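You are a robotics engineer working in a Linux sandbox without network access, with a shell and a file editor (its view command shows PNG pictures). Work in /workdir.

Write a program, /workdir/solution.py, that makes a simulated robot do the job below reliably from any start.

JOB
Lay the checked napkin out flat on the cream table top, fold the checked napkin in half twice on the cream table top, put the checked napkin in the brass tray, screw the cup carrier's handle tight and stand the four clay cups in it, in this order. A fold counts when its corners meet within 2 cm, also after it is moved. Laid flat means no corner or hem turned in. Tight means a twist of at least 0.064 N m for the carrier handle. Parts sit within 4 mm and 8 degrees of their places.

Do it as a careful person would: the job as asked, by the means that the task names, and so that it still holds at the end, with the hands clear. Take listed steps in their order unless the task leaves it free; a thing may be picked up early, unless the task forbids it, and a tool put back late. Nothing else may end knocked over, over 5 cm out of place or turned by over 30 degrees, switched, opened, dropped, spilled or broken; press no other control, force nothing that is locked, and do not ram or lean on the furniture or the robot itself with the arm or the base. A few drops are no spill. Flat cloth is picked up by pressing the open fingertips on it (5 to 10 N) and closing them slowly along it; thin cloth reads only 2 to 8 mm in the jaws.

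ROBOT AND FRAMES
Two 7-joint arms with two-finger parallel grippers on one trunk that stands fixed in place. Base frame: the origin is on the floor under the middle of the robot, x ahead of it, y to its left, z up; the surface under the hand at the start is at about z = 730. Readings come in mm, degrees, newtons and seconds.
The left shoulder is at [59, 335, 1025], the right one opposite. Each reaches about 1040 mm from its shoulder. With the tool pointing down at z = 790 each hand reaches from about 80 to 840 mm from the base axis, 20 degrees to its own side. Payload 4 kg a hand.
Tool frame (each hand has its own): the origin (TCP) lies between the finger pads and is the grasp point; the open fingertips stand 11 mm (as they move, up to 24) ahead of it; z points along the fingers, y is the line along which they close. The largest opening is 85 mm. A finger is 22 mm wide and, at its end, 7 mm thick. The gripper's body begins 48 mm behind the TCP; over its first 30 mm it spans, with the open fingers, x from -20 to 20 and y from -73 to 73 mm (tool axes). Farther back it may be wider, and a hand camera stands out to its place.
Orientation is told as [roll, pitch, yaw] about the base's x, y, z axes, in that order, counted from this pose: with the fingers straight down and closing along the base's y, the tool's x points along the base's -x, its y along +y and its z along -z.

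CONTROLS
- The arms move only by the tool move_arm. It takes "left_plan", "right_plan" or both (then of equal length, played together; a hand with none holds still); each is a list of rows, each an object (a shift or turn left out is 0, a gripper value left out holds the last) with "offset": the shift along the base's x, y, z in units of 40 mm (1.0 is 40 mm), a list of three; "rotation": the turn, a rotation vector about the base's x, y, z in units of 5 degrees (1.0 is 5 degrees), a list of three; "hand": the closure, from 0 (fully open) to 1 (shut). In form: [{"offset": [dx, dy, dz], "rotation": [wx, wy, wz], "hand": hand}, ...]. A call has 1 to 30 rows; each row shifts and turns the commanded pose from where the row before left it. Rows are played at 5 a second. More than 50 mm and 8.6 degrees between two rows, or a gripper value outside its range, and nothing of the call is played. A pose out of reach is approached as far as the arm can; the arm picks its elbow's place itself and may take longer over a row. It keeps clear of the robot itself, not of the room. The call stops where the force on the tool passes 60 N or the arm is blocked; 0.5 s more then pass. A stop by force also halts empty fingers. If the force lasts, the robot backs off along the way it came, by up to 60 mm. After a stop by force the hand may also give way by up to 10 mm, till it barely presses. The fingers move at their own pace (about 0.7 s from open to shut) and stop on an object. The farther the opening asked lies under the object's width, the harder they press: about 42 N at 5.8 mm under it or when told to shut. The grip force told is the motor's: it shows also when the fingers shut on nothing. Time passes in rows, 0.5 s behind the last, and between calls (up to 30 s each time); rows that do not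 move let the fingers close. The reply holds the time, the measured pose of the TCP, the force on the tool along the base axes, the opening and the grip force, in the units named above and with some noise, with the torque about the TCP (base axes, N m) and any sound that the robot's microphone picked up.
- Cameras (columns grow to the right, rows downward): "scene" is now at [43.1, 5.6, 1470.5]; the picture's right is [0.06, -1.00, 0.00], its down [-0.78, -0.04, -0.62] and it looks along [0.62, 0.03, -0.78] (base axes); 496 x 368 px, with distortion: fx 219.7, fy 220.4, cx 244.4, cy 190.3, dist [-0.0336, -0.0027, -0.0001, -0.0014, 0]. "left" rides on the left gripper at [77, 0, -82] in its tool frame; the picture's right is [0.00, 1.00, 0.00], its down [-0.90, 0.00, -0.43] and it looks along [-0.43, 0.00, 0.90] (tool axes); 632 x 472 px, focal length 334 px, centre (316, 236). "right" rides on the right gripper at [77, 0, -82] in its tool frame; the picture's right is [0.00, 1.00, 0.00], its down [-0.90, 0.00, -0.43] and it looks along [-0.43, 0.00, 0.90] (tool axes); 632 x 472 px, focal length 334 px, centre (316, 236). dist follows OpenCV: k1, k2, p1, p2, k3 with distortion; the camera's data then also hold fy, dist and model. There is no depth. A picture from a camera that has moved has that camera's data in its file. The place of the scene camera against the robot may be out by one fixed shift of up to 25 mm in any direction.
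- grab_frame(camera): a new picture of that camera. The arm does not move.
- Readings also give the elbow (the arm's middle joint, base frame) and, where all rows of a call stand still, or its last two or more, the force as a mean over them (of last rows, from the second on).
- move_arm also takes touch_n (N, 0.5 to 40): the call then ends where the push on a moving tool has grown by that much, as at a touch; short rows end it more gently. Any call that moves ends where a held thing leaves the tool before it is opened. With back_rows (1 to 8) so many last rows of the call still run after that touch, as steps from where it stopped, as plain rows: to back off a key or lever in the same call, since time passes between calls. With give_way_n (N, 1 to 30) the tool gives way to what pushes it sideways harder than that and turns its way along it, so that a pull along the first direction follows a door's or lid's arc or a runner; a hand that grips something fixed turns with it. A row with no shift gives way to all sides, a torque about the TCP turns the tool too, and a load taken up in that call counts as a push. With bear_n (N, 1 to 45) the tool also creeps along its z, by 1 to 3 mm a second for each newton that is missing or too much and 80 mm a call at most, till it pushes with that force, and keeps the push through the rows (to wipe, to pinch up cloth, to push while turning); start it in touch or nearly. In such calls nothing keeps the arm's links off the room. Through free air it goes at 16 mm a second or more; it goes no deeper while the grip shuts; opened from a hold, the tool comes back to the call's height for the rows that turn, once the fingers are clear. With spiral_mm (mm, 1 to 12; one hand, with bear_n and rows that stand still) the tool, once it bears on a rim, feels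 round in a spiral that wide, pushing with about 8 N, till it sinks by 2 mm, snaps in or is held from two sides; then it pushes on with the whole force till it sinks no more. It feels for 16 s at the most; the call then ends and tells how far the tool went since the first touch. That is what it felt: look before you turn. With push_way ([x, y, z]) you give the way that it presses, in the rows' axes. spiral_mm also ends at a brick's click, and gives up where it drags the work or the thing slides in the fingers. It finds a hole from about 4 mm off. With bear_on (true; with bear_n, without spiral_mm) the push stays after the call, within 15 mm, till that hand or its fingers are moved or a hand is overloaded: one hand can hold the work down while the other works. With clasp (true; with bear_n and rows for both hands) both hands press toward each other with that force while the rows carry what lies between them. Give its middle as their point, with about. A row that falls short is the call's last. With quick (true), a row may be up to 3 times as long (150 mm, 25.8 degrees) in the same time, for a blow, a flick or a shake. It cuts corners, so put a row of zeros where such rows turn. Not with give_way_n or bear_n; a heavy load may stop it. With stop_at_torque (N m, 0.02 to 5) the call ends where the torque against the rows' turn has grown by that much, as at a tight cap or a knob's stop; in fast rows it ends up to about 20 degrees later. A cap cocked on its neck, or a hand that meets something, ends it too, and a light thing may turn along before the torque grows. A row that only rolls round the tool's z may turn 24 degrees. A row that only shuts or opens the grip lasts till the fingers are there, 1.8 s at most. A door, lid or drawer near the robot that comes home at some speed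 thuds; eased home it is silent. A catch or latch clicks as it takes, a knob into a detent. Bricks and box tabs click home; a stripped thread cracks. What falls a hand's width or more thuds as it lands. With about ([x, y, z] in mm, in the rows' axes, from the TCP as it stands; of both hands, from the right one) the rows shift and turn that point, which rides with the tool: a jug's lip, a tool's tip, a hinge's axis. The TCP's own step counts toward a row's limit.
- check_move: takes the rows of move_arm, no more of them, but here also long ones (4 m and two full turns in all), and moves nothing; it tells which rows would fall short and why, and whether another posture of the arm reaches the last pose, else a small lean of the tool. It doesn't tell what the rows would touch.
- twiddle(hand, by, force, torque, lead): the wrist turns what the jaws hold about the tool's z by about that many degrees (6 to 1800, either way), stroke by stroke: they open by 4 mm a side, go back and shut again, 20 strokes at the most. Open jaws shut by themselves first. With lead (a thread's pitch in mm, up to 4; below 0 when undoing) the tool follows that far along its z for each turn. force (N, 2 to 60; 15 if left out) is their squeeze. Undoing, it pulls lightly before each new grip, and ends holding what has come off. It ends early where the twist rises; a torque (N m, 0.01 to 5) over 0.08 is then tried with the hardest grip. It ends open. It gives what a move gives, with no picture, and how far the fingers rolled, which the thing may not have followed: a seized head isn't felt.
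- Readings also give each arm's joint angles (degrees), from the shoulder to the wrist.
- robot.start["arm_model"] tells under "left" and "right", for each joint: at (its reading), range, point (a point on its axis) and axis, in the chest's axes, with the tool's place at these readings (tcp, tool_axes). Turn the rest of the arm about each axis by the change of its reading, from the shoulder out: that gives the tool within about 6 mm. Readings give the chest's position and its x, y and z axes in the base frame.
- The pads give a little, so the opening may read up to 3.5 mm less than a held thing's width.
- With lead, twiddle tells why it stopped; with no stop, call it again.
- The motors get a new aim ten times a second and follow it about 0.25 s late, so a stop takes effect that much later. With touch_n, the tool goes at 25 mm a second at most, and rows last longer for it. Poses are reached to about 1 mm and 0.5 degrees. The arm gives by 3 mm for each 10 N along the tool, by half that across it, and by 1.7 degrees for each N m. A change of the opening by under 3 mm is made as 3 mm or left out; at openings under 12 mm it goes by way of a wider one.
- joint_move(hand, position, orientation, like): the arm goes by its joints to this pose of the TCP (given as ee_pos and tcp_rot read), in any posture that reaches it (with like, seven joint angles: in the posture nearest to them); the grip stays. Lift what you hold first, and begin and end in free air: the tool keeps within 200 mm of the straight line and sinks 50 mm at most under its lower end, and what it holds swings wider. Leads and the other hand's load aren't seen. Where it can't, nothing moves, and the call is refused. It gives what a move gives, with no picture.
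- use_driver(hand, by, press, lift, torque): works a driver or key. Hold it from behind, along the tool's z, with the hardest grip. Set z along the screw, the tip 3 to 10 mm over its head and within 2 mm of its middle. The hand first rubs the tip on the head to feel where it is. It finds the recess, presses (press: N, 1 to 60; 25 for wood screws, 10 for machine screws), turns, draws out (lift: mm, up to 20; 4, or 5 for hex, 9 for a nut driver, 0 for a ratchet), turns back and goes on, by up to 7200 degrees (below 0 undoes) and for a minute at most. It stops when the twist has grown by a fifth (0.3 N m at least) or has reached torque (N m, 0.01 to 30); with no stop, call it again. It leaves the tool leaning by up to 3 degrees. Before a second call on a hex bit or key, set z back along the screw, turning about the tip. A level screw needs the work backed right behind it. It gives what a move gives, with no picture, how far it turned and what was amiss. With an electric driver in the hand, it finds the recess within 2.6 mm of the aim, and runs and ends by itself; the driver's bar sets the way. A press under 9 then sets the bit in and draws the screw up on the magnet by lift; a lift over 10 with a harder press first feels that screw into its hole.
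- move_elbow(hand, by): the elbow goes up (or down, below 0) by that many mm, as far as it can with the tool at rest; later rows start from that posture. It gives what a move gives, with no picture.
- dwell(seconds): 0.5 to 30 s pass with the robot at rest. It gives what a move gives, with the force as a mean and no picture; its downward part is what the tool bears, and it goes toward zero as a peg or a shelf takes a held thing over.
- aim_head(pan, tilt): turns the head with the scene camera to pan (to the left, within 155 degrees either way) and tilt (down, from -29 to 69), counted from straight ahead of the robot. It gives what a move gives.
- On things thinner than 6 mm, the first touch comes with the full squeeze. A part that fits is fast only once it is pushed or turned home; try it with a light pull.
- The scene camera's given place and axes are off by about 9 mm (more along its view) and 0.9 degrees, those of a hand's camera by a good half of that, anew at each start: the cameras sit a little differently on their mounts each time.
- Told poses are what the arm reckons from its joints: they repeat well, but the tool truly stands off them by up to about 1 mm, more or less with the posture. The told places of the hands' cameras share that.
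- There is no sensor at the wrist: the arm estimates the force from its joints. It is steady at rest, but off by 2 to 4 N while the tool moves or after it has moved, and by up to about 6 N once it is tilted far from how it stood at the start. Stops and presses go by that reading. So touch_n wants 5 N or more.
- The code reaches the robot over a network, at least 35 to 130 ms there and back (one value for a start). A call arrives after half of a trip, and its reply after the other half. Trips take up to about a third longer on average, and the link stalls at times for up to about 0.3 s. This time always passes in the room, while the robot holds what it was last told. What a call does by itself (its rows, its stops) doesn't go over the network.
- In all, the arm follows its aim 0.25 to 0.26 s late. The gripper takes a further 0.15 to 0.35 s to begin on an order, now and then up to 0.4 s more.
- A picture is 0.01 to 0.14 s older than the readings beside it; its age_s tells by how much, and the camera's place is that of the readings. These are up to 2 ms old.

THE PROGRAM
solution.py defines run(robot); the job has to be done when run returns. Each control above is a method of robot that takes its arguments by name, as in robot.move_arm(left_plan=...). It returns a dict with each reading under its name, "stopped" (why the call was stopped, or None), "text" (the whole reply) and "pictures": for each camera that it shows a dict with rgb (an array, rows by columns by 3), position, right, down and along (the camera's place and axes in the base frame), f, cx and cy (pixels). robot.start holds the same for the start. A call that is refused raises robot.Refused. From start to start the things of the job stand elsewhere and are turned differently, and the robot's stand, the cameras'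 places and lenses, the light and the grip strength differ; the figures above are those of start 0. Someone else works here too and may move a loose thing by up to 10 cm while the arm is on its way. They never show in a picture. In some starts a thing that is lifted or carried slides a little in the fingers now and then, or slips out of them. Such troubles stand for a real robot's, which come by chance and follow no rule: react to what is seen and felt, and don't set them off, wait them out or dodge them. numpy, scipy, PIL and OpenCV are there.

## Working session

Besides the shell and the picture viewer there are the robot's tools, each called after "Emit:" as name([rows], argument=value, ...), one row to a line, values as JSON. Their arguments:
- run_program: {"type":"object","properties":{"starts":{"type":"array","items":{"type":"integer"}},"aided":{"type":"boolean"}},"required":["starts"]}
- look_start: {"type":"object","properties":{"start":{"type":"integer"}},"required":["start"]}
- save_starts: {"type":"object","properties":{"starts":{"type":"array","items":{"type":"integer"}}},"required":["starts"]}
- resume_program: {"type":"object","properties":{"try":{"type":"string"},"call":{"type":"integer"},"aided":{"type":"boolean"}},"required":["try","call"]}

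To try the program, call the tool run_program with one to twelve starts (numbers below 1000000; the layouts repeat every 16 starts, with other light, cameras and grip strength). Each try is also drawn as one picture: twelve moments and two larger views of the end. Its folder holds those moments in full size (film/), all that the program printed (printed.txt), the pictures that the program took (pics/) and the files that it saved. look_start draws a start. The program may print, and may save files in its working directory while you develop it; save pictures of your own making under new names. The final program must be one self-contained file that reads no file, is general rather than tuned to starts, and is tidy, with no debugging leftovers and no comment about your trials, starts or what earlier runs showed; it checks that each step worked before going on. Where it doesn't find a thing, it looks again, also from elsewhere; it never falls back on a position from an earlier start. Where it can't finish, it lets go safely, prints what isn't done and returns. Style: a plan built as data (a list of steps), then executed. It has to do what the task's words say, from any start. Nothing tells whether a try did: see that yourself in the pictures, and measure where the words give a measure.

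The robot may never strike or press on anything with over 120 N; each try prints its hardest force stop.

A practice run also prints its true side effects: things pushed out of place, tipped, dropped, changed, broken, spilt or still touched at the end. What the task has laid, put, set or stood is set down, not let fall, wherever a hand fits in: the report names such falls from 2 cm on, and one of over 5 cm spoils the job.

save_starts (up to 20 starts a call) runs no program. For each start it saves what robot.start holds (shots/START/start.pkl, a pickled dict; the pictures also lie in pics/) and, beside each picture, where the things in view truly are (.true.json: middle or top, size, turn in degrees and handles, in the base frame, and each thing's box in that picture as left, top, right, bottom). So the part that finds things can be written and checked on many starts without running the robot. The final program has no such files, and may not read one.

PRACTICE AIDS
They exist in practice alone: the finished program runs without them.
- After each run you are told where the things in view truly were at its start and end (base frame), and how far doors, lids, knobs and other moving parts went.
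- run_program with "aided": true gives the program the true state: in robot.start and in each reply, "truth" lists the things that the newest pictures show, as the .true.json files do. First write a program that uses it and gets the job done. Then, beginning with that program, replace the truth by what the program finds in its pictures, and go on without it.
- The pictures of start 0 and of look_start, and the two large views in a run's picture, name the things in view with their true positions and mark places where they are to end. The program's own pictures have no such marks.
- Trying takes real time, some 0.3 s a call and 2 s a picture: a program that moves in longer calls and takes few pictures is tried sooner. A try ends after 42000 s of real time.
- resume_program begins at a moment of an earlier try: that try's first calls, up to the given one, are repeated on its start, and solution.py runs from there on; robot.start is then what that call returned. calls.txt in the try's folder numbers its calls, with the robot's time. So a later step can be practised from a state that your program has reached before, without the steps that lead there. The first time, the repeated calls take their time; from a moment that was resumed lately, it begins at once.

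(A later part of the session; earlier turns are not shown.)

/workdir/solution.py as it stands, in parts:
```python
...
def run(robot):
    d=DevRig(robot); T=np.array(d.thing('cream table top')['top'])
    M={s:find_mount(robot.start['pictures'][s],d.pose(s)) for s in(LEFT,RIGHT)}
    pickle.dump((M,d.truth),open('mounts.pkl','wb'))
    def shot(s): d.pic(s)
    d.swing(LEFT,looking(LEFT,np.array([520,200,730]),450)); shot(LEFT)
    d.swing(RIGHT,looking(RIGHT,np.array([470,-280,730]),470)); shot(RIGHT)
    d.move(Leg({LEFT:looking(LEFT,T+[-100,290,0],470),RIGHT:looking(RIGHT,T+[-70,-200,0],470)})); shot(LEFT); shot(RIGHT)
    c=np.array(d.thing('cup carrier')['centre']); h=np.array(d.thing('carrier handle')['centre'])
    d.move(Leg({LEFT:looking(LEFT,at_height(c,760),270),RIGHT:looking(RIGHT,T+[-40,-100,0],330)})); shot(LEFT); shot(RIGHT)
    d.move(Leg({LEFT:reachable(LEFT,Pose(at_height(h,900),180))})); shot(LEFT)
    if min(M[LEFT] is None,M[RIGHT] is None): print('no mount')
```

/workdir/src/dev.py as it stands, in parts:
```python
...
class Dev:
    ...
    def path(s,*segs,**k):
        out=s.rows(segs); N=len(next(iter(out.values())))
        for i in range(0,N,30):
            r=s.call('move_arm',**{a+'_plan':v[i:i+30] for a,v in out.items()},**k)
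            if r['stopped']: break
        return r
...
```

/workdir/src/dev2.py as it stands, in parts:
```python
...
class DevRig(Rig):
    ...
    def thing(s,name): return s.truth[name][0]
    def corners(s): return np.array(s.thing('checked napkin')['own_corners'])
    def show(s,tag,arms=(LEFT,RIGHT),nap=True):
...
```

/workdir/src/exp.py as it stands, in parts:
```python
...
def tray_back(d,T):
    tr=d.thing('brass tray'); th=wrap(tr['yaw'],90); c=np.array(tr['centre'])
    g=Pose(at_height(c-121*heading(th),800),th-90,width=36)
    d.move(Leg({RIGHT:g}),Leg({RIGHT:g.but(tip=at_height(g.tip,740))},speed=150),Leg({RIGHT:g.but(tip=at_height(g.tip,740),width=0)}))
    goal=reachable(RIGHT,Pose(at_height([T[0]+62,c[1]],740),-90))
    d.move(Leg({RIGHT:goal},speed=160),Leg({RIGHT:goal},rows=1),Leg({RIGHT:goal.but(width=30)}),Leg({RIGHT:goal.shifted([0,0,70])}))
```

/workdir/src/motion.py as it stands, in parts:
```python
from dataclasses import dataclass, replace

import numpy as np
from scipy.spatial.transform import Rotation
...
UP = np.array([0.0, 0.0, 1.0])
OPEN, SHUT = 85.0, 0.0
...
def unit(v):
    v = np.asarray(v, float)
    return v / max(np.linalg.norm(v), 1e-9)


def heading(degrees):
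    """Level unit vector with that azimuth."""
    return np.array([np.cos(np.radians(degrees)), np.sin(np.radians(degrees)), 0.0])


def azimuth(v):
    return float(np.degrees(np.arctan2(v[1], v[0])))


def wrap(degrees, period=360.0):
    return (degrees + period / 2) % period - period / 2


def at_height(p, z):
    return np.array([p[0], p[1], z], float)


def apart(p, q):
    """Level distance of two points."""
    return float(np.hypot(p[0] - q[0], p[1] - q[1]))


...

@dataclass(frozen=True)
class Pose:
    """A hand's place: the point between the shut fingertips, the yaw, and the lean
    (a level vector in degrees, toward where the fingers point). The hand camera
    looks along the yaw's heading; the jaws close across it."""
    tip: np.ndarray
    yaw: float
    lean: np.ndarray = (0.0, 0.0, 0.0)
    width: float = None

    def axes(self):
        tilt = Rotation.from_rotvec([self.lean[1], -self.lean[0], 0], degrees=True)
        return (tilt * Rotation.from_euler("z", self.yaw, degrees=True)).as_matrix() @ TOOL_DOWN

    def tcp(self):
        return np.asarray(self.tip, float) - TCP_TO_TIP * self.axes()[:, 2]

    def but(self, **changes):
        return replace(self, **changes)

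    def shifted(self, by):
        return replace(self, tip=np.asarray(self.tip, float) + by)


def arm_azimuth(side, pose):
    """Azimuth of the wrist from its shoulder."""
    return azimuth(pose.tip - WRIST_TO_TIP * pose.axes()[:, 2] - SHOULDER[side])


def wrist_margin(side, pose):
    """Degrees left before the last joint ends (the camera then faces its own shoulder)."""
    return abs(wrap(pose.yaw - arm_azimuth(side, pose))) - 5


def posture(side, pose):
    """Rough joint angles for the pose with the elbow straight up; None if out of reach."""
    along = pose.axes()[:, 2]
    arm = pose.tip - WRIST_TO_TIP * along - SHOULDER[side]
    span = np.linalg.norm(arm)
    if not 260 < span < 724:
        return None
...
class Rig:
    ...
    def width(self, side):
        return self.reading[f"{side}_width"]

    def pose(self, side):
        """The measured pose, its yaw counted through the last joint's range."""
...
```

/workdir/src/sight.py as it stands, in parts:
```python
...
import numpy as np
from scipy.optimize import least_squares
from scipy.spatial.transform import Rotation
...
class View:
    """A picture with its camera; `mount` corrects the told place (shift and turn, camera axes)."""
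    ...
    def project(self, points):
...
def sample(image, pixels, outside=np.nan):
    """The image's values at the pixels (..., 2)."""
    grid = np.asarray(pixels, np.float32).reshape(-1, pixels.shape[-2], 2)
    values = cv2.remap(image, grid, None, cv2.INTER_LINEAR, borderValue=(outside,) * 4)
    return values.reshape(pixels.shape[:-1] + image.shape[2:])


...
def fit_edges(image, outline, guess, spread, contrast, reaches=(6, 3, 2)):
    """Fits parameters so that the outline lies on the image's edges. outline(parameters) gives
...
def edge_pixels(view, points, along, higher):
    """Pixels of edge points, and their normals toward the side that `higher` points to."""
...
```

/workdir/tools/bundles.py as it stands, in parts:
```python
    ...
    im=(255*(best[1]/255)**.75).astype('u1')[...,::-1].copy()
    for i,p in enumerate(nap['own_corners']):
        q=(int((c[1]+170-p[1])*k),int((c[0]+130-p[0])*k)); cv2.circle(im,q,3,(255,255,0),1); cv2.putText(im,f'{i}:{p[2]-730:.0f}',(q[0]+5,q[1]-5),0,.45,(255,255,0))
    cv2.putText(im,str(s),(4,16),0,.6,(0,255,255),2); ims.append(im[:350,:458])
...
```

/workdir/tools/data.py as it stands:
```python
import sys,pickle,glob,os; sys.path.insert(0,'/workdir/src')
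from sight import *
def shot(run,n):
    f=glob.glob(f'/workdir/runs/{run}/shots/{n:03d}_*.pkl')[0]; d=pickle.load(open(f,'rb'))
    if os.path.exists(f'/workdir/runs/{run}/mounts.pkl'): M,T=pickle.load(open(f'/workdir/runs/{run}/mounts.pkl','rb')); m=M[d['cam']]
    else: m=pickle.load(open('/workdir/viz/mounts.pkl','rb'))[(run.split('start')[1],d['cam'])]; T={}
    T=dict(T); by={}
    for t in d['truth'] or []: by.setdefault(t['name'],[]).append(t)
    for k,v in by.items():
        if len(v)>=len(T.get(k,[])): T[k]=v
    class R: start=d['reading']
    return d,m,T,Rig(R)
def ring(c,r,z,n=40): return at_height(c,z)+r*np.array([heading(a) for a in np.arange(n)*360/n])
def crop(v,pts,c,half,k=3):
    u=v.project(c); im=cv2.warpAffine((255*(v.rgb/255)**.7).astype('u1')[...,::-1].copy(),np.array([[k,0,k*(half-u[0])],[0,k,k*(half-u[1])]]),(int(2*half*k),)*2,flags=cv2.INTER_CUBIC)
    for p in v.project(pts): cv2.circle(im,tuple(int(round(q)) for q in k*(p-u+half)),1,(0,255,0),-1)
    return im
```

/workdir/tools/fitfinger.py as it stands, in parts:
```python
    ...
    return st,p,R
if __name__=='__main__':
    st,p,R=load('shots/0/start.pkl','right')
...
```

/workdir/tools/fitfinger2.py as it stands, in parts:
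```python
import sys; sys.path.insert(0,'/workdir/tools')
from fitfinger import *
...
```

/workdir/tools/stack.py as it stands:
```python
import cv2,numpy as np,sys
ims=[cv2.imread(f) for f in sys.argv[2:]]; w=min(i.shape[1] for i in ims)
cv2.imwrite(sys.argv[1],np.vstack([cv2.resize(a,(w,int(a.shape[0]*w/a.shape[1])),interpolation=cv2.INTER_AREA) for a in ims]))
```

View /workdir/viz/a.png

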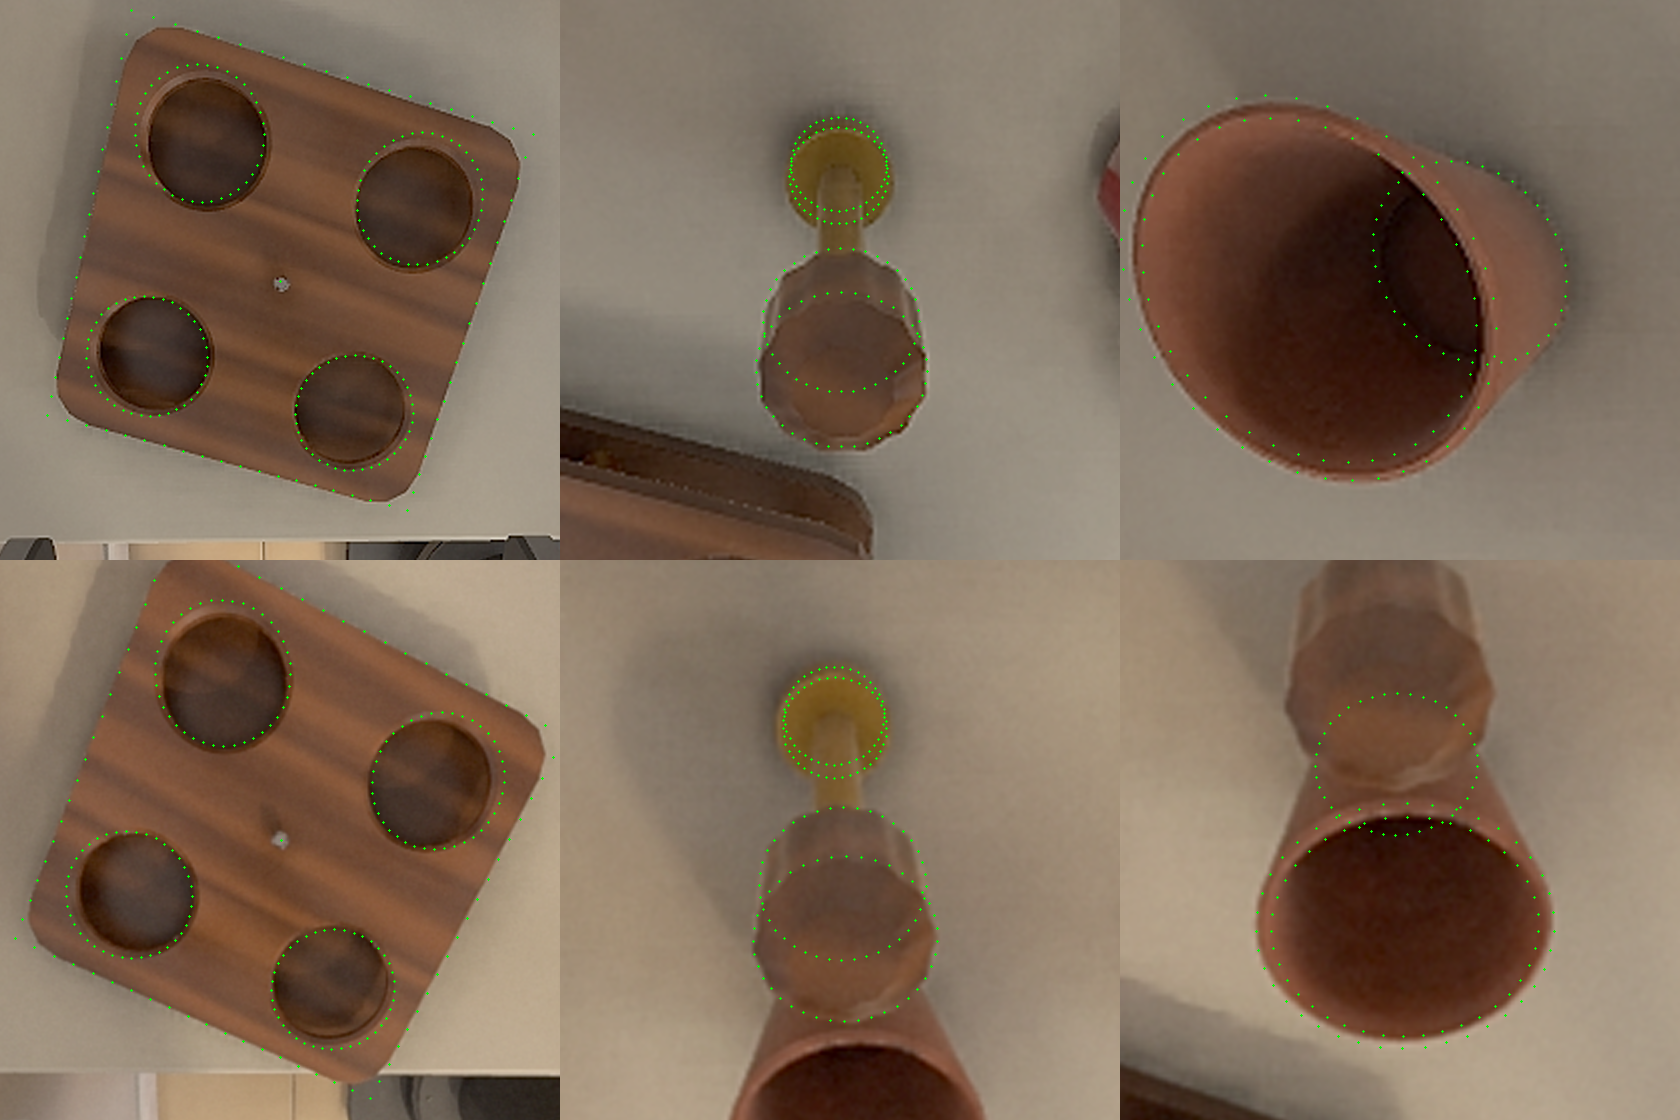

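```bash
cd /workdir; python3 - <<'E'
import re
s=open('src/motion.py').read()
s=s.replace('''def arm_azimuth(side, pose):''','''def hand_blocks(width):
    """The hand as blocks, each given by its eight corners from the fingertips (tool axes)."""
    half, end = width / 2, np.interp(width, [35, 60, OPEN], [0, -4, -12])
    finger = [((-11, 11), (half, half + 11), (end - 38, end)),
              ((-14, 14), (half, half + 24), (end - 62, end - 30)),
              ((-19, 19), (half / 2, 63 + width / 8), (-115, end - 60))]
    spans = finger + [(x, (-y[1], -y[0]), z) for x, y, z in finger]
    spans += [((-20, 20), (-30, 30), (-115, -71)), ((-39, 39), (-43, 43), (-200, -101)),
              ((-58, -33), (-17, 17), (-145, -101)), ((62, 100), (-14, 14), (-135, -97))]
    return np.array([list(product(*span)) for span in spans], float)


def arm_azimuth(side, pose):''',1)
s=s.replace("from dataclasses import dataclass, replace\n","from dataclasses import dataclass, replace\nfrom itertools import combinations, product\n")
open('src/motion.py','w').write(s)
E
cat > src/find.py <<'E'
from sight import *

# --- The things of the job (mm) ---
TABLE_Z, TABLE_HALF = 730.0, np.array([310.0, 470.0])
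TRAY_SIDE, TRAY_RIM, TRAY_FLOOR = 245.0, 22.0, 4.0
CARRIER_HALF, CARRIER_TOP, HOLE_OUT, HOLE_RADIUS = 80.0, 33.0, 62.0, 24.0
CUP_RADIUS, CUP_FOOT_RADIUS, CUP_HEIGHT, CUP_SEAT = 28.5, 19.0, 64.0, 9.0
HANDLE_HEIGHT, HANDLE_RADIUS, KNOB_MIDDLE, STEM_RADIUS, FOOT_HEIGHT = 127.0, 13.5, 112.0, 4.5, 14.0


class Look(View):
    """A hand camera's view with its colours told apart, relative to the table's own colour."""

    def __init__(self, picture, mount, pose, width, table_tint=None):
        super().__init__(picture, mount)
        hand = np.zeros(self.rgb.shape[:2], np.uint8)
        for block in hand_blocks(width)[:7] @ pose.axes().T + pose.tip:
            cv2.fillConvexPoly(hand, cv2.convexHull(self.project(block).astype(np.int32)), 1)
        self.seen = np.float32(cv2.dilate(hand, disc(3)) == 0)
        logs = np.log(cv2.GaussianBlur(self.rgb, (0, 0), 0.7) + 4)
        self.green = np.ascontiguousarray(logs[..., 1])
        tint = logs[..., :2] - logs[..., 1:]
        if table_tint is None:
            pale = (np.abs(tint).max(2) < 0.5) & (self.green > np.percentile(self.green, 60)) & (self.seen > 0)
            table_tint = np.median(tint[:len(pale) // 2][pale[:len(pale) // 2]], axis=0)
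        self.table_tint = table_tint
        reddish, yellowish = (tint - table_tint).transpose(2, 0, 1)
        self.red = np.float32(reddish - yellowish)
        self.brass = np.float32(yellowish - reddish > 0.3) * self.seen
        self.brown = np.float32((reddish > 0.22) & (np.abs(self.red - 0.2) < 0.5)) * self.seen
        self.tinted = np.float32(np.abs(reddish) + np.abs(yellowish))


def disc(radius):
    return cv2.getStructuringElement(cv2.MORPH_ELLIPSE, (2 * radius + 1,) * 2)


def circle(count):
    return np.array([heading(angle) for angle in np.arange(count) * 360 / count])


class Ground:
    """A level plane round a point, as a map of 1 mm squares: columns along x, rows along y."""

    def __init__(self, centre, reach, z):
        self.origin = np.round(centre[:2]) - reach
        x, y = np.meshgrid(*(np.arange(2 * r) for r in np.broadcast_to(reach, 2)))
        self.points = np.dstack([x + self.origin[0], y + self.origin[1], np.full(x.shape, z)])

    def draw(self, look, image):
        return sample(image, look.project(self.points), 0)

    def place(self, column_row):
        return at_height(np.asarray(column_row) + self.origin, TABLE_Z)

    def within(self, table, margin=0.0):
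        return (np.abs(self.points[..., :2] - table[:2]) < TABLE_HALF + margin).all(2)


def largest_outline(mask):
    outlines = cv2.findContours(np.uint8(mask), cv2.RETR_EXTERNAL, cv2.CHAIN_APPROX_NONE)[0]
    return max(outlines, key=cv2.contourArea)[:, 0] if outlines else None


def edge_score(look, image, points, higher, contrast):
    """How well outlines (..., points, 3) lie on edges, from -1 to 1; hidden points count 0."""
    rise = sample(image, look.project(points + higher)) - sample(image, look.project(points - higher))
    return (np.clip(np.nan_to_num(rise) / contrast, -1, 1) * sample(look.seen, look.project(points), 0)).mean(-1)


def fit_place(look, image, outline, guess, contrast):
    """Fits a thing's place; outline(place) gives its edge points and the way to their brighter side."""
    def pixels(place):
        points, higher, along = outline(place)
        return edge_pixels(look, points, along, higher)

    image = np.where(look.seen > 0, image, np.float32("nan"))
    return fit_edges(image, pixels, guess, np.full(len(guess), 5.0), contrast, (4, 2))


def find_table(look):
    """The table's middle, from its near right corner."""
    ground = Ground(look.position, 420, TABLE_Z)
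    bright = look.green > np.percentile(look.green, 80) - 0.7
    top = ground.draw(look, np.float32((look.tinted < 0.17) & bright) * look.seen)
    seen = ground.draw(look, look.seen)
    sums = cv2.integral(np.float32(2 * top - seen))
    long, wide = 150, 50

    def block(rows, columns):
        """Mean over the block that begins at each square, offset so that indices stay alike."""
        (r0, r1), (c0, c1), end = rows, columns, len(top) - long

        def at(r, c):
            return sums[wide + r:end + r, wide + c:end + c]

        return (at(r1, c1) - at(r0, c1) - at(r1, c0) + at(r0, c0)) / ((r1 - r0) * (c1 - c0))

    score = (block((0, long), (0, 12)) - block((0, long), (-12, 0)) + block((0, 12), (0, long))
             - block((-12, 0), (0, long)) + block((0, wide), (0, wide)) - block((-wide, 0), (0, wide)))
    row, column = np.unravel_index(score.argmax(), score.shape)
    return ground.place(np.array([column, row]) + wide + TABLE_HALF) if score.max() > 3.5 else None


def find_tray(look, table):
    """The tray's middle and yaw."""
    ground = Ground(table, TABLE_HALF.astype(int) + 25, TABLE_Z + TRAY_RIM)
    brass = np.uint8(ground.draw(look, look.brass) > 0.5)
    outline = largest_outline(cv2.morphologyEx(cv2.morphologyEx(brass, cv2.MORPH_CLOSE, disc(3)),
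                                               cv2.MORPH_OPEN, disc(2)))
    if outline is None:
        return None
    middle, sides, yaw = cv2.minAreaRect(outline)
    if np.abs(np.array(sides) - TRAY_SIDE).max() > 9:
        return None
    return ground.place(middle), wrap(yaw, 90)


def carrier_outline(place):
    """Edges of the carrier's top plate; the plate is lighter than its holes, the table lighter still."""
    rim = circle(20)
    out = circle(4)
    side = np.cross(UP, out)
    steps = np.linspace(-60, 60, 10)[:, None, None]
    points = np.vstack([(HOLE_OUT * circle(8)[1::2, None] + HOLE_RADIUS * rim).reshape(-1, 3),
                        (CARRIER_HALF * out + steps * side).reshape(-1, 3)])
    higher = np.vstack([np.tile(rim, (4, 1)), np.tile(out, (len(steps), 1))])
    turn = Rotation.from_euler("z", place[2], degrees=True)
    higher = turn.apply(higher)
    return turn.apply(points) + at_height(place, TABLE_Z + CARRIER_TOP), higher, np.cross(UP, higher)


def find_carrier(look, table):
    """The carrier's middle and yaw."""
    ground = Ground(table, TABLE_HALF.astype(int) + 25, TABLE_Z + CARRIER_TOP)
    brown = ground.draw(look, look.brown) * (ground.points[..., 0] < table[0] + 110)
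    filled = cv2.blur(np.float32(brown), (130, 130))
    if filled.max() < 0.7:
        return None
    spots = ground.points[::3, ::3][filled[::3, ::3] > filled.max() - 0.1] * [1, 1, 0]
    best = (-1, None)
    for yaw in range(-45, 45, 3):
        points, higher, _ = carrier_outline([0, 0, yaw])
        scores = edge_score(look, look.green, spots[:, None] + points, 4 * higher, 0.4)
        best = max(best, (scores.max(), [*spots[scores.argmax(), :2], yaw]))
    place, share = fit_place(look, look.green, carrier_outline, best[1], 0.12)
    return (at_height(place, TABLE_Z), place[2]) if share > 0.3 else None


def cup_outline(look, feet):
    """Edges of upright cups with their feet at these points (..., 3)."""
    feet = np.asarray(feet, float)[..., None, :]
    away = (feet - look.position) * [1, 1, 0]
    away = away / np.maximum(np.linalg.norm(away, axis=-1, keepdims=True), 1e-6)
    rim = circle(32)
    ways = rim[:, :1] * away + rim[:, 1:2] * np.cross(UP, away)
    radii = np.where(rim[:, :1] > -0.1, CUP_RADIUS - 0.4, CUP_RADIUS - 3)
    return feet + CUP_HEIGHT * UP + radii * ways, ways, np.cross(UP, ways)


def find_cups(look, table, lift=0.0):
    """The feet of the upright cups that stand that high over the table, the clearest first."""
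    ground = Ground(table, TABLE_HALF.astype(int), TABLE_Z + lift + CUP_HEIGHT)
    brown = ground.draw(look, look.brown) * (ground.points[..., 0] < table[0] + 125)
    spots = ground.points[::2, ::2][cv2.blur(np.float32(brown), (37, 37))[::2, ::2] > 0.85] - CUP_HEIGHT * UP
    if not len(spots):
        return []
    points, higher, _ = cup_outline(look, spots)
    scores = edge_score(look, look.green, points, 2.2 * higher, 0.35)
    cups = []
    while scores.max() > 0.6:
        spot = spots[scores.argmax()]
        scores[np.linalg.norm(spots - spot, axis=1) < 50] = -1
        place, share = fit_place(look, look.green, lambda p: cup_outline(look, at_height(p, spot[2])), spot[:2], 0.15)
        if share > 0.6:
            cups.append(at_height(place, spot[2]))
    return cups


def handle_outline(look, foot):
    """Edges of the upright handle's brass foot and stem, and of its knob."""
    away = unit(at_height(foot - look.position, 0))
    across = np.cross(UP, away)
    arc = circle(24)
    arc = arc[arc[:, 0] < 0.3]
    ways = arc[:, :1] * away + arc[:, 1:2] * across
    radii = np.r_[np.full(5, STEM_RADIUS), np.full(4, HANDLE_RADIUS - 0.3)][:, None]
    heights = np.r_[np.linspace(25, 60, 5), np.linspace(102, 118, 4)][:, None]
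    points = [12 * ways + 2 * UP] + [sign * radii * across + heights * UP for sign in (1, -1)]
    higher = [ways] + [np.tile(sign * across, (len(radii), 1)) for sign in (1, -1)]
    along = [np.cross(UP, ways), np.tile(UP, (2 * len(radii), 1))]
    return foot + np.vstack(points), np.vstack(higher), np.vstack(along)


def find_handle(look, table):
    """The foot of the handle that stands loose on the table."""
    ground = Ground(table, TABLE_HALF.astype(int), TABLE_Z + FOOT_HEIGHT / 2)
    brass = np.float32(ground.draw(look, look.brass))
    scores = cv2.blur(brass, (15, 15)) - 2 * cv2.blur(brass, (61, 61))
    spots = ground.points[scores > 0.25] * [1, 1, 0] + TABLE_Z * UP
    if not len(spots):
        return None
    foot = spots[:, None] + 9 * circle(12) + FOOT_HEIGHT / 2 * UP
    knob = spots[:, None] + 9 * circle(12) + KNOB_MIDDLE * UP
    stem = spots[:, None] + np.linspace(20, 90, 12)[:, None] * UP
    scores = (sample(look.brass, look.project(foot), 0) + sample(look.brown, look.project(knob), 0)
              + sample(np.maximum(look.brass, look.brown), look.project(stem), 0)).mean(1)
    if scores.max() < 2.2:
        return None
    guess = spots[scores > scores.max() - 0.1].mean(0)[:2]
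    place, share = fit_place(look, -look.tinted, lambda p: handle_outline(look, at_height(p, TABLE_Z)), guess, 0.15)
    return at_height(place, TABLE_Z) if share > 0.4 else None
E
cat > tools/testfind.py <<'E'
import sys,time; sys.path.insert(0,'/workdir/tools')
from data import *
from find import *
def look(run,n,tint=None):
    d,m,T,rig=shot(run,n); s=d['cam']; return Look(d['pic'],m,rig.pose(s),rig.width(s),tint),T
def err(p,q): return None if p is None else np.round(np.array(p)[:2]-np.array(q)[:2],1).tolist()
if __name__=='__main__':
  for s in range(96,104):
    run=f'025_start{s}'; R,T=look(run,4); L,_=look(run,2); tb=np.array(T['cream table top'][0]['top']); o=f'{s} table {err(find_table(R),tb)}'
    for n in(7,):
        l,T=look(run,n,R.table_tint); t=find_tray(l,tb); k=T['brass tray'][0]; o+=f" tray {t and (err(t[0],k['centre']),round(wrap(t[1]-k['yaw'],90),1))}"
    for n in(6,9):
        l,T=look(run,n,L.table_tint); t=find_carrier(l,tb); k=T['cup carrier'][0]; o+=f" car {t and (err(t[0],k['centre']),round(wrap(t[1]-k['yaw'],90),1))}"
    for n in(2,6,12):
        l,T=look(run,n,L.table_tint); o+=f" h {err(find_handle(l,tb),T['carrier handle'][0]['centre'])}"
    print(o.replace(', ',',').replace('np.float64',''));o='   '
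    for n in(6,12):
        l,T=look(run,n,L.table_tint); o+=' cups '+str([min((err(c,k['centre']) for k in T['clay tea cup']),key=np.linalg.norm) for c in find_cups(l,tb)])
    print(o.replace(', ',','))
E
time python3 tools/testfind.py
```

```text
96 table [76.0,-9.0] tray ([0.5,-0.7],-0.1) car ([0.7,-0.8],(0.4)) car ([-0.7,0.2],(0.1)) h None h [2.1,0.6] h [-1.2,0.8]
    cups [[-0.2,0.3],[0.4,1.6],[0.2,-0.5]] cups [[0.1,0.1]]
97 table [-166.0,79.0] tray ([1.6,1.8],-0.0) car ([-0.3,1.8],(-0.0)) car ([-1.0,2.1],(-0.1)) h None h [-2.2,2.7] h [-2.8,1.3]
    cups [[-0.8,1.5],[-1.9,3.1],[-0.5,1.9]] cups [[-1.0,1.0]]
98 table [121.0,-7.0] tray ([0.4,1.8],0.1) car ([-0.4,0.9],(-0.7)) car ([-1.1,-0.0],(-0.8)) h [2.0,0.7] h [-1.2,0.7] h [-3.3,-0.4]
    cups [[0.3,0.3],[-1.0,-0.1],[0.3,-0.2],[-0.7,-0.4]] cups [[-0.7,-1.0]]
99 table [116.0,-9.0] tray ([-0.2,0.0],0.2) car ([0.2,0.5],(-0.2)) car ([-0.2,0.6],(-0.4)) h None h [0.8,-1.1] h [-3.3,0.3]
    cups [[-0.6,-0.0],[-0.6,0.4],[-1.0,0.1]] cups [[-0.4,0.0]]
100 table [105.0,259.0] tray ([-1.0,2.0],0.0) car ([0.2,1.6],(0.3)) car ([-0.8,1.0],(0.1)) h None h None h [-1.5,0.4]
    cups [[-0.0,0.0]] cups [[1.6,1.1],[0.7,0.5]]
101 table [77.0,-7.0] tray ([0.4,2.4],-0.3) car ([0.1,1.3],(-0.5)) car ([-0.3,-0.3],(-0.7)) h None h None h [-3.6,-0.5]
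    cups [[-0.8,0.9],[-0.7,1.6],[-0.4,0.4]] cups [[-0.6,-0.0]]
102 table [-11.0,-9.0] tray ([-0.5,2.4],-0.4) car ([1.1,0.3],(0.2)) car ([0.7,-0.4],(0.1)) h [1.9,3.5] h [1.4,0.1] h [-2.1,0.1]
    cups [[0.3,-0.2]] cups [[0.2,-0.5],[0.4,-0.9]]
103 table [355.0,-9.0] tray ([1.6,1.4],0.3) car ([0.9,0.9],(0.2)) car ([0.2,0.7],(0.1)) h [2.4,2.3] h [0.4,1.9] h [-2.0,0.0]
    cups [[0.6,1.8],[0.6,1.5],[-0.2,1.1],[0.5,0.8]] cups [[1.7,0.4],[1.1,0.4]]
real	0m6.057s
user	0m5.787s
sys	0m0.511s
```

```bash
cd /workdir; python3 - <<'E'
import sys; sys.path.insert(0,'tools')
from testfind import *
ims=[]
for s in(97,100,103):
    run=f'025_start{s}'; R,T=look(run,4); L,_=look(run,2); l,_=look(run,6,L.table_tint); print(R.table_tint,L.table_tint)
    g=lambda a:cv2.cvtColor(np.uint8(np.clip(a,0,1)*255),8)
    ims.append(np.hstack([g(R.tinted*2+(1-R.seen)),np.uint8(l.rgb[...,::-1]),np.uint8(255*np.dstack([l.brass,l.brown,(l.red>.55)*l.seen]))]))
cv2.imwrite('viz/a.png',cv2.resize(np.vstack(ims),None,fx=.85,fy=.85,interpolation=cv2.INTER_AREA))
E
```

```text
[0.06502151 0.16628146] [0.10218   0.1729455]
[0.15550685 0.2374382 ] [0.15141678 0.25207615]
[0.11471939 0.21333075] [0.1464231 0.2251575]
```

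View /workdir/viz/a.png

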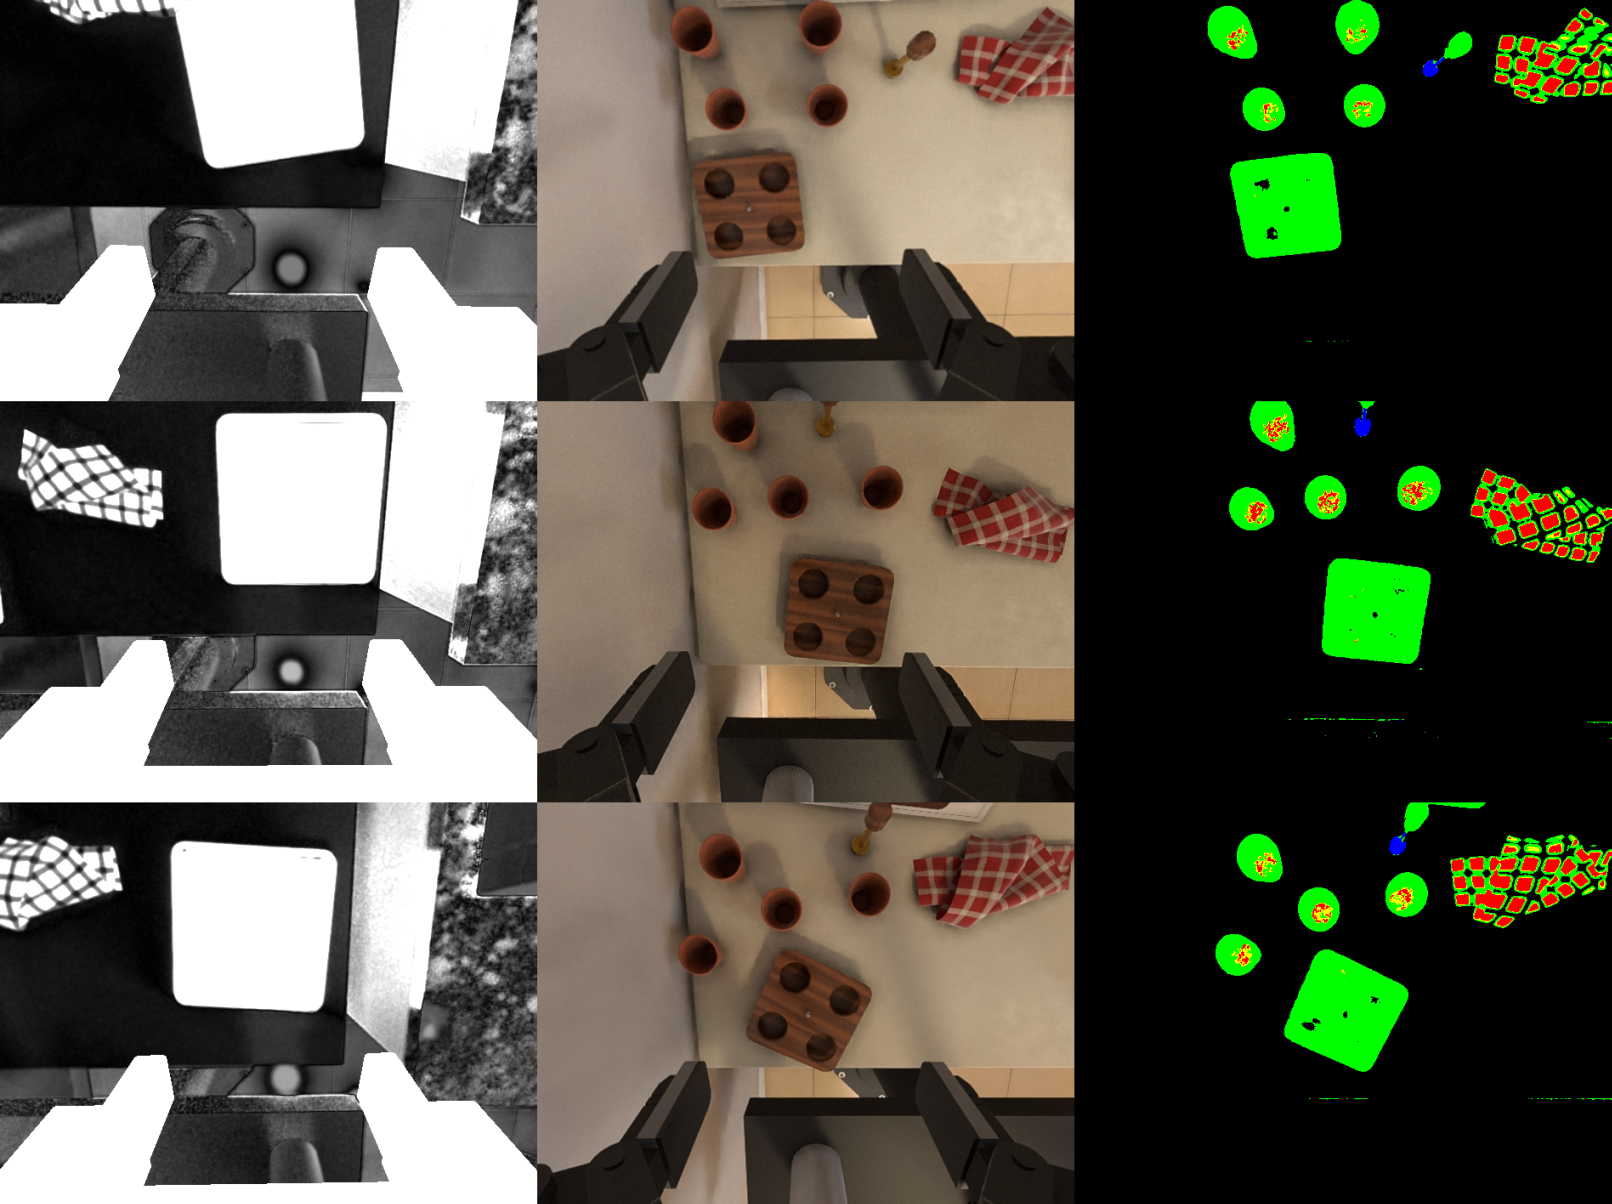

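```bash
cd /workdir; python3 - <<'E'
s=open('src/find.py').read()
a=s.index('        self.red = np.float32'); b=s.index('def disc')
s=s[:a]+'''        lit = logs[..., 0] > np.percentile(logs[..., 0], 85) - 0.9
        self.red = np.float32(reddish - yellowish) * lit * self.seen
        self.brass = np.float32(yellowish - reddish > 0.3) * self.seen
        self.brown = np.float32((reddish > 0.2) & (self.red < 0.7)) * self.seen * (1 - self.brass)
        self.tinted = np.float32(np.abs(reddish) + np.abs(yellowish))


'''+s[b:]
s=s.replace("np.float32((look.tinted < 0.17) & bright) * look.seen","np.clip(1.3 - look.tinted / 0.1, 0, 1) * bright * look.seen")
s=s.replace("if score.max() > 3.5 else","if score.max() > 3 else")
open('src/find.py','w').write(s)
E
python3 - <<'E'
import sys; sys.path.insert(0,'tools')
from testfind import *
import find
# dimensions from free fits
out=[];out2=[];out3=[]
for s in range(96,104):
    run=f'025_start{s}'; L,_=look(run,2); l,T=look(run,9,L.table_tint); k=T['cup carrier'][0]
    def o(p):
        find.HOLE_OUT,find.HOLE_RADIUS,find.CARRIER_TOP=p[3:]; return carrier_outline(p[:3])
    out.append(fit_place(l,l.green,o,[*k['centre'][:2],k['yaw'],62,24,33],.12)[0][3:])
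    l,T=look(run,12,L.table_tint); h=at_height(T['carrier handle'][0]['centre'],730)
    arc=circle(24); arc=arc[np.abs(arc[:,1])>.3]
    arc=np.vstack([arc,circle(24)[[0,1,-1]]])
    def o(p): return h+[0,p[2],p[1]]+p[0]*arc,arc,np.cross(UP,arc)
    out2.append(fit_place(l,-l.tinted,o,[12.5,11,0],.15)[0])
    def o(p):
        z=np.tile(np.linspace(25,50,5),2)[:,None]; w=np.repeat([[0,1,0],[0,-1,0]],5,0); return h+z*UP+p[0]*w+[0,p[1],0],w,np.tile(UP,(10,1))
    out3.append(fit_place(l,-l.tinted,o,[4.5,0],.15)[0])
print(np.round(out,1).T,np.round(out2,1).T,np.round(out3,1).T,sep='\n')
E
python3 - <<'E'
import sys; sys.path.insert(0,'/workdir/tools')
from data import *
d,m,T,rig=shot('024_start3',2+0) if 0 else (None,)*4
import glob; print(glob.glob('/workdir/runs/024_start3/shots/*right*'))
d,m,T,rig=shot('019_start3',10); v=View(d['pic'],m); h=T['carrier handle'][0]['centre']
a=crop(v,np.vstack([ring(h,12.5,730),ring(h,12.5,742),ring(h,13.5,830),ring(h,13.5,850),ring(h,9,857)]),at_height(h,810),110,3)
d,m,T,rig=shot('025_start98',7); v=View(d['pic'],m); h=T['carrier handle'][0]['centre']
b=crop(v,np.vstack([ring(h,12.5,730,20),ring(h,12.5,742,20),ring(h,13.5,830,20),ring(h,13.5,850,20)]),at_height(h,770),44,7.5)
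cv2.imwrite('/workdir/viz/a.png',np.hstack([a,b]))
E
```

```text
[[60.6 60.6 60.6 60.7 60.6 60.6 60.6 60.3]
 [23.3 23.5 23.4 23.4 23.4 23.4 23.4 23.3]
 [31.8 31.1 31.3 31.9 31.5 32.4 32.3 32.1]]
[[12.4 12.3 12.3 12.2 12.4 12.2 12.5 12.4]
 [12.6 15.7 16.  16.8 14.  16.8 12.1 12. ]
 [ 0.8  1.5 -0.2  0.5  0.5 -0.3 -0.4  0.2]]
[[ 3.1  3.1  3.4  3.2  3.6  3.1  3.3  3. ]
 [ 0.9  1.5 -0.2  0.5  0.  -0.3 -0.3  0.3]]
['/workdir/runs/024_start3/shots/035_right.pkl', '/workdir/runs/024_start3/shots/037_right.pkl']
```

View /workdir/viz/a.png

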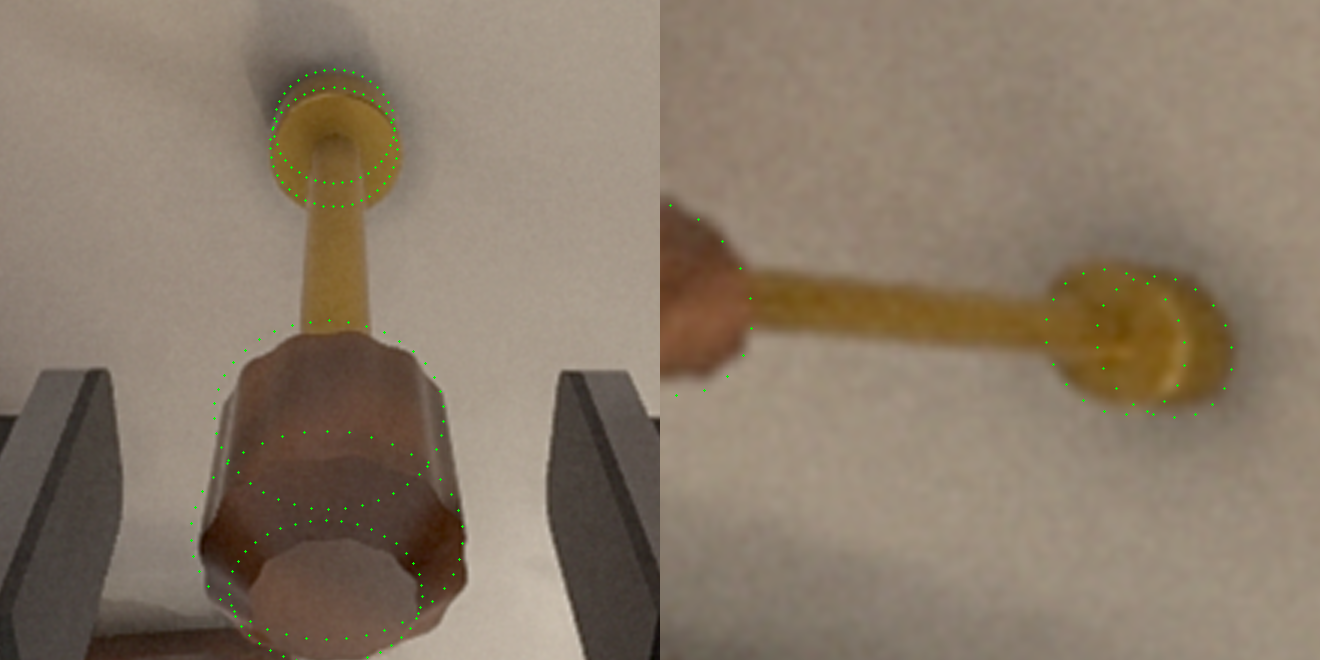

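```bash
cd /workdir; python3 - <<'E'
s=open('src/find.py').read()
s=s.replace("80.0, 33.0, 62.0, 24.0","80.0, 32.0, 60.7, 23.4").replace("127.0, 13.5, 112.0, 4.5, 14.0","127.0, 13.5, 112.0, 3.3, 13.5")
s=s.replace("arc = arc[arc[:, 0] < 0.3]","arc = arc[(arc[:, 0] > -0.3) & (np.abs(arc[:, 1]) > 0.4)]").replace("[12 * ways + 2 * UP]","[12.3 * ways + FOOT_HEIGHT * UP]")
s=s.replace("np.full(4, HANDLE_RADIUS - 0.3)","np.full(4, HANDLE_RADIUS - 0.5)").replace("np.linspace(102, 118, 4)","np.linspace(105, 118, 4)")
s=s.replace("TRAY_SIDE, TRAY_RIM","NAPKIN_SIDE = 334.0\nTRAY_SIDE, TRAY_RIM",1)
s+='''

@dataclass
class Corner:
    tip: np.ndarray
    inward: np.ndarray
    angle: float
    square: float       # 1 where the weave runs along the edges of a right angle, -1 across them


class Napkin:
    """The napkin's outline as seen from above."""

    def __init__(self, ground, red, outline):
        self.mask = cv2.fillPoly(np.zeros(red.shape, np.uint8), [outline], 1)
        self.ground = ground
        self.spread = cv2.contourArea(outline) / NAPKIN_SIDE ** 2
        self.middle = ground.place(np.argwhere(self.mask).mean(0)[::-1])
        self.outline = self.even_steps(outline + ground.origin)
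        slope = cv2.Sobel(red, cv2.CV_32F, 1, 0) + 1j * cv2.Sobel(red, cv2.CV_32F, 0, 1)
        self.weave = slope ** 4 / (np.abs(slope) ** 2 + 1e-6) * cv2.erode(self.mask, disc(4))

    @staticmethod
    def even_steps(outline):
        """The outline in steps of 1 mm, anticlockwise."""
        if cv2.contourArea(np.float32(outline), oriented=True) < 0:
            outline = outline[::-1]
        loop = gaussian_filter1d(outline.astype(float), 1.5, axis=0, mode="wrap")
        loop = np.vstack([loop, loop[:1]])
        way = np.r_[0, np.cumsum(np.linalg.norm(np.diff(loop, axis=0), axis=1))]
        steps = np.arange(int(way[-1]))
        return np.c_[np.interp(steps, way, loop[:, 0]), np.interp(steps, way, loop[:, 1]), np.full(len(steps), TABLE_Z)]

    def corners(self):
        """Where the outline sticks out."""
        def along(mm):
            return np.roll(self.outline, -mm, axis=0)

        ahead, back = along(22) - self.outline, along(-22) - self.outline
        angles = np.degrees(np.arctan2(np.cross(ahead, back)[:, 2], (ahead * back).sum(1))) % 360
        corners = []
        for i in np.flatnonzero((angles == minimum_filter1d(angles, 37, mode="wrap")) & (angles < 140)):
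            ahead, back = (unit(along(26 * way)[i] - along(5 * way)[i]) for way in (1, -1))
            inward = unit(ahead + back)
            near = np.linalg.norm(self.ground.points - self.outline[i] - 24 * inward, axis=2) < 26
            weave = self.weave[near].sum() / (np.abs(self.weave[near]).sum() + 1e-6)
            square = -np.real(weave * np.exp(-4j * np.radians(azimuth(inward))))
            corners.append(Corner(self.outline[i] - inward, inward, np.degrees(np.arccos(ahead @ back)), square))
        return corners


def find_napkin(look, table, z=TABLE_Z + 1):
    """The napkin, if all of it is in the picture."""
    ground = Ground(table, TABLE_HALF.astype(int) + 30, z)
    red = ground.draw(look, look.red)
    checks = cv2.morphologyEx(np.uint8((red > 0.6) & ground.within(table, 5)), cv2.MORPH_OPEN, disc(1))
    stripes = np.uint8((red > 0.13) & (ground.draw(look, look.tinted) < 0.5)) & cv2.dilate(checks, disc(11))
    stripes = cv2.morphologyEx(stripes, cv2.MORPH_OPEN, disc(2))
    outline = largest_outline(cv2.morphologyEx(checks | stripes, cv2.MORPH_CLOSE, disc(8)))
    if outline is None or cv2.contourArea(outline) < 0.05 * NAPKIN_SIDE ** 2:
        return None
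    napkin = Napkin(ground, red, outline)
    napkin.whole = not (cv2.dilate(napkin.mask, disc(4)) & (ground.draw(look, look.seen) < 0.5)).any()
    return napkin


def pair_score(first, second):
    """How much two corners of the outline look like the two ends of one hem."""
    length, way = apart(first.tip, second.tip), unit(second.tip - first.tip)
    score = 3 * min(length / NAPKIN_SIDE, 1) - max(length - NAPKIN_SIDE - 12, 0) / 15
    slants = [wrap(azimuth(first.inward) - azimuth(way)), wrap(azimuth(-way) - azimuth(second.inward))]
    side = np.sign(sum(slants))
    for corner, slant in zip((first, second), slants):
        score += 0.5 * corner.square - max(corner.angle - 95, 0) / 30 - max(75 - corner.angle, 0) / 100
        score -= min(abs(side * slant - corner.angle / 2) / 30, 1.5)
    return score
'''
open('src/find.py','w').write(s)
s=open('src/sight.py').read()
s=s.replace("from scipy.optimize","from scipy.ndimage import gaussian_filter1d, minimum_filter1d\nfrom scipy.optimize")
open('src/sight.py','w').write(s)
E
python3 tools/testfind.py | tr -d ' ' | cut -c1-230
cat > tools/napview.py <<'E'
import sys; sys.path.insert(0,'/workdir/tools')
from testfind import *
def draw(l,tb,T,k=1.1,half=(190,230),tag=''):
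    n=find_napkin(l,tb); c=n.middle if n else tb+[-120,-120,0]
    X,Y=np.meshgrid(np.arange(c[0]+half[0],c[0]-half[0],-1/k),np.arange(c[1]+half[1],c[1]-half[1],-1/k),indexing='ij')
    im=np.nan_to_num(sample(l.rgb,l.project(np.stack([X,Y,np.full_like(X,731)],-1))))
    im=(255*(im/255)**.8).astype('u1')[:int(2*half[0]*k),:int(2*half[1]*k),::-1].copy()
    q=lambda p:(int(round((c[1]+half[1]-p[1])*k)),int(round((c[0]+half[0]-p[0])*k)))
    nap=T.get('checked napkin',[None])[0]
    if nap:
        for i,p in enumerate(nap['own_corners']): cv2.circle(im,q(p),3,(255,255,0),1); cv2.putText(im,f'{i}:{p[2]-730:.0f}',np.add(q(p),(5,-5)),0,.45,(255,255,0))
    if n:
        for p in n.outline[::4]: cv2.circle(im,q(p),0,(0,255,0),-1)
        cs=n.corners()
        for a in cs: cv2.line(im,q(a.tip),q(a.tip+20*a.inward),(0,255,255),1); cv2.putText(im,f'{a.angle:.0f}/{a.square:.1f}',np.add(q(a.tip-14*a.inward),(-22,5)),0,.35,(0,0,0))
        ps=sorted(combinations(cs,2),key=lambda p:-pair_score(*p))
        for j,(a,b) in enumerate(ps[:2]): cv2.line(im,q(a.tip),q(b.tip),(255,0,0),2-j); cv2.putText(im,f'{pair_score(a,b):.1f}',q((a.tip+b.tip)/2),0,.5,(255,255,255),2)
        tag+=f" {n.spread:.2f}/{nap and nap['lies_open']} {n.whole}"
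    cv2.putText(im,tag,(4,16),0,.5,(0,0,0),2); return im
def sheet(ims,cols,out='/workdir/viz/a.png'):
    while len(ims)%cols: ims.append(ims[0]*0)
    cv2.imwrite(out,np.vstack([np.hstack(ims[i:i+cols]) for i in range(0,len(ims),cols)]))
if __name__=='__main__':
    ims=[]
    for s in range(96,104):
        run=f'025_start{s}'; R,T=look(run,4); l,T=look(run,7,R.table_tint); ims.append(draw(l,np.array(T['cream table top'][0]['top']),T,1.35,(120,170),str(s)))
    sheet(ims,4,'/workdir/viz/r1.png'); ims=[]
    for run,n in(('008_start3',14),('009_start3',13),('013_start3',11),('018_start3',9)):
        l,T=look(run,n); ims.append(draw(l,np.array([670,10,730]),T,1.0,(190,229.5),run))
    sheet(ims,4,'/workdir/viz/r2.png')
E
python3 tools/napview.py; python3 tools/stack.py viz/a.png viz/r1.png viz/r2.png
```

```text
96table[-10.0,-11.0]tray([0.5,-0.7],-0.1)car([0.4,-1.1],(0.4))car([-0.4,-0.2],(0.2))hNoneh[0.2,0.6]h[-0.1,0.8]
cups[[-0.2,0.3],[0.4,1.6],[0.2,-0.5]]cups[[0.1,0.1]]
97table[-9.0,-8.0]tray([1.6,1.8],-0.0)car([-0.6,1.5],(0.1))car([-0.6,1.5],(-0.2))hNoneh[-2.4,3.7]h[-1.0,1.5]
cups[[-0.8,1.5],[-1.9,3.1],[-0.5,1.9]]cups[[-1.0,1.0]]
98table[-9.0,-7.0]tray([0.4,1.8],0.1)car([-0.6,0.6],(-0.7))car([-0.9,-0.3],(-0.7))h[-0.0,-0.2]h[-1.1,0.1]h[-0.9,-0.2]
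cups[[0.3,0.3],[-1.0,-0.1],[0.3,-0.2],[-0.7,-0.4]]cups[[-0.7,-1.0]]
99table[91.0,-9.0]tray([-0.2,0.0],0.2)car([-0.1,0.3],(-0.4))car([-0.0,0.3],(-0.3))hNoneh[-1.4,0.6]h[-0.8,0.5]
cups[[-0.6,-0.0],[-0.6,0.4],[-1.0,0.2],[-1.4,0.0]]cups[[-0.4,0.0]]
100table[-11.0,-8.0]tray([-1.0,2.0],0.0)car([-0.1,0.9],(0.3))car([-0.5,0.6],(0.2))hNonehNoneh[-0.1,0.3]
cups[[-0.6,1.6],[-0.9,1.2],[-0.1,0.6],[-0.0,0.1]]cups[[1.6,1.1],[0.7,0.5]]
101table[-11.0,-8.0]tray([0.4,2.4],-0.3)car([-0.4,1.0],(-0.5))car([-0.4,-0.5],(-0.6))hNonehNoneh[-0.8,-0.3]
cups[[-0.8,0.9],[-0.7,1.6],[-0.4,0.4]]cups[[-0.6,-0.0]]
102table[-9.0,-8.0]tray([-0.5,2.4],-0.4)car([0.8,0.0],(0.1))car([0.6,-0.4],(0.1))h[0.4,-0.2]h[1.3,0.0]h[0.3,-0.2]
cups[[0.4,-0.2],[-0.2,-0.8],[0.3,-0.2]]cups[[0.5,-0.5],[0.2,-0.5],[0.4,-0.9]]
103table[-8.0,-10.0]tray([1.6,1.4],0.3)car([0.8,0.8],(0.2))car([0.2,0.3],(0.2))h[0.2,0.9]h[0.2,1.4]h[0.1,0.1]
cups[[0.6,1.8],[0.6,1.5],[0.5,0.8],[-0.2,1.1]]cups[[1.7,0.4],[1.1,0.4]]
```

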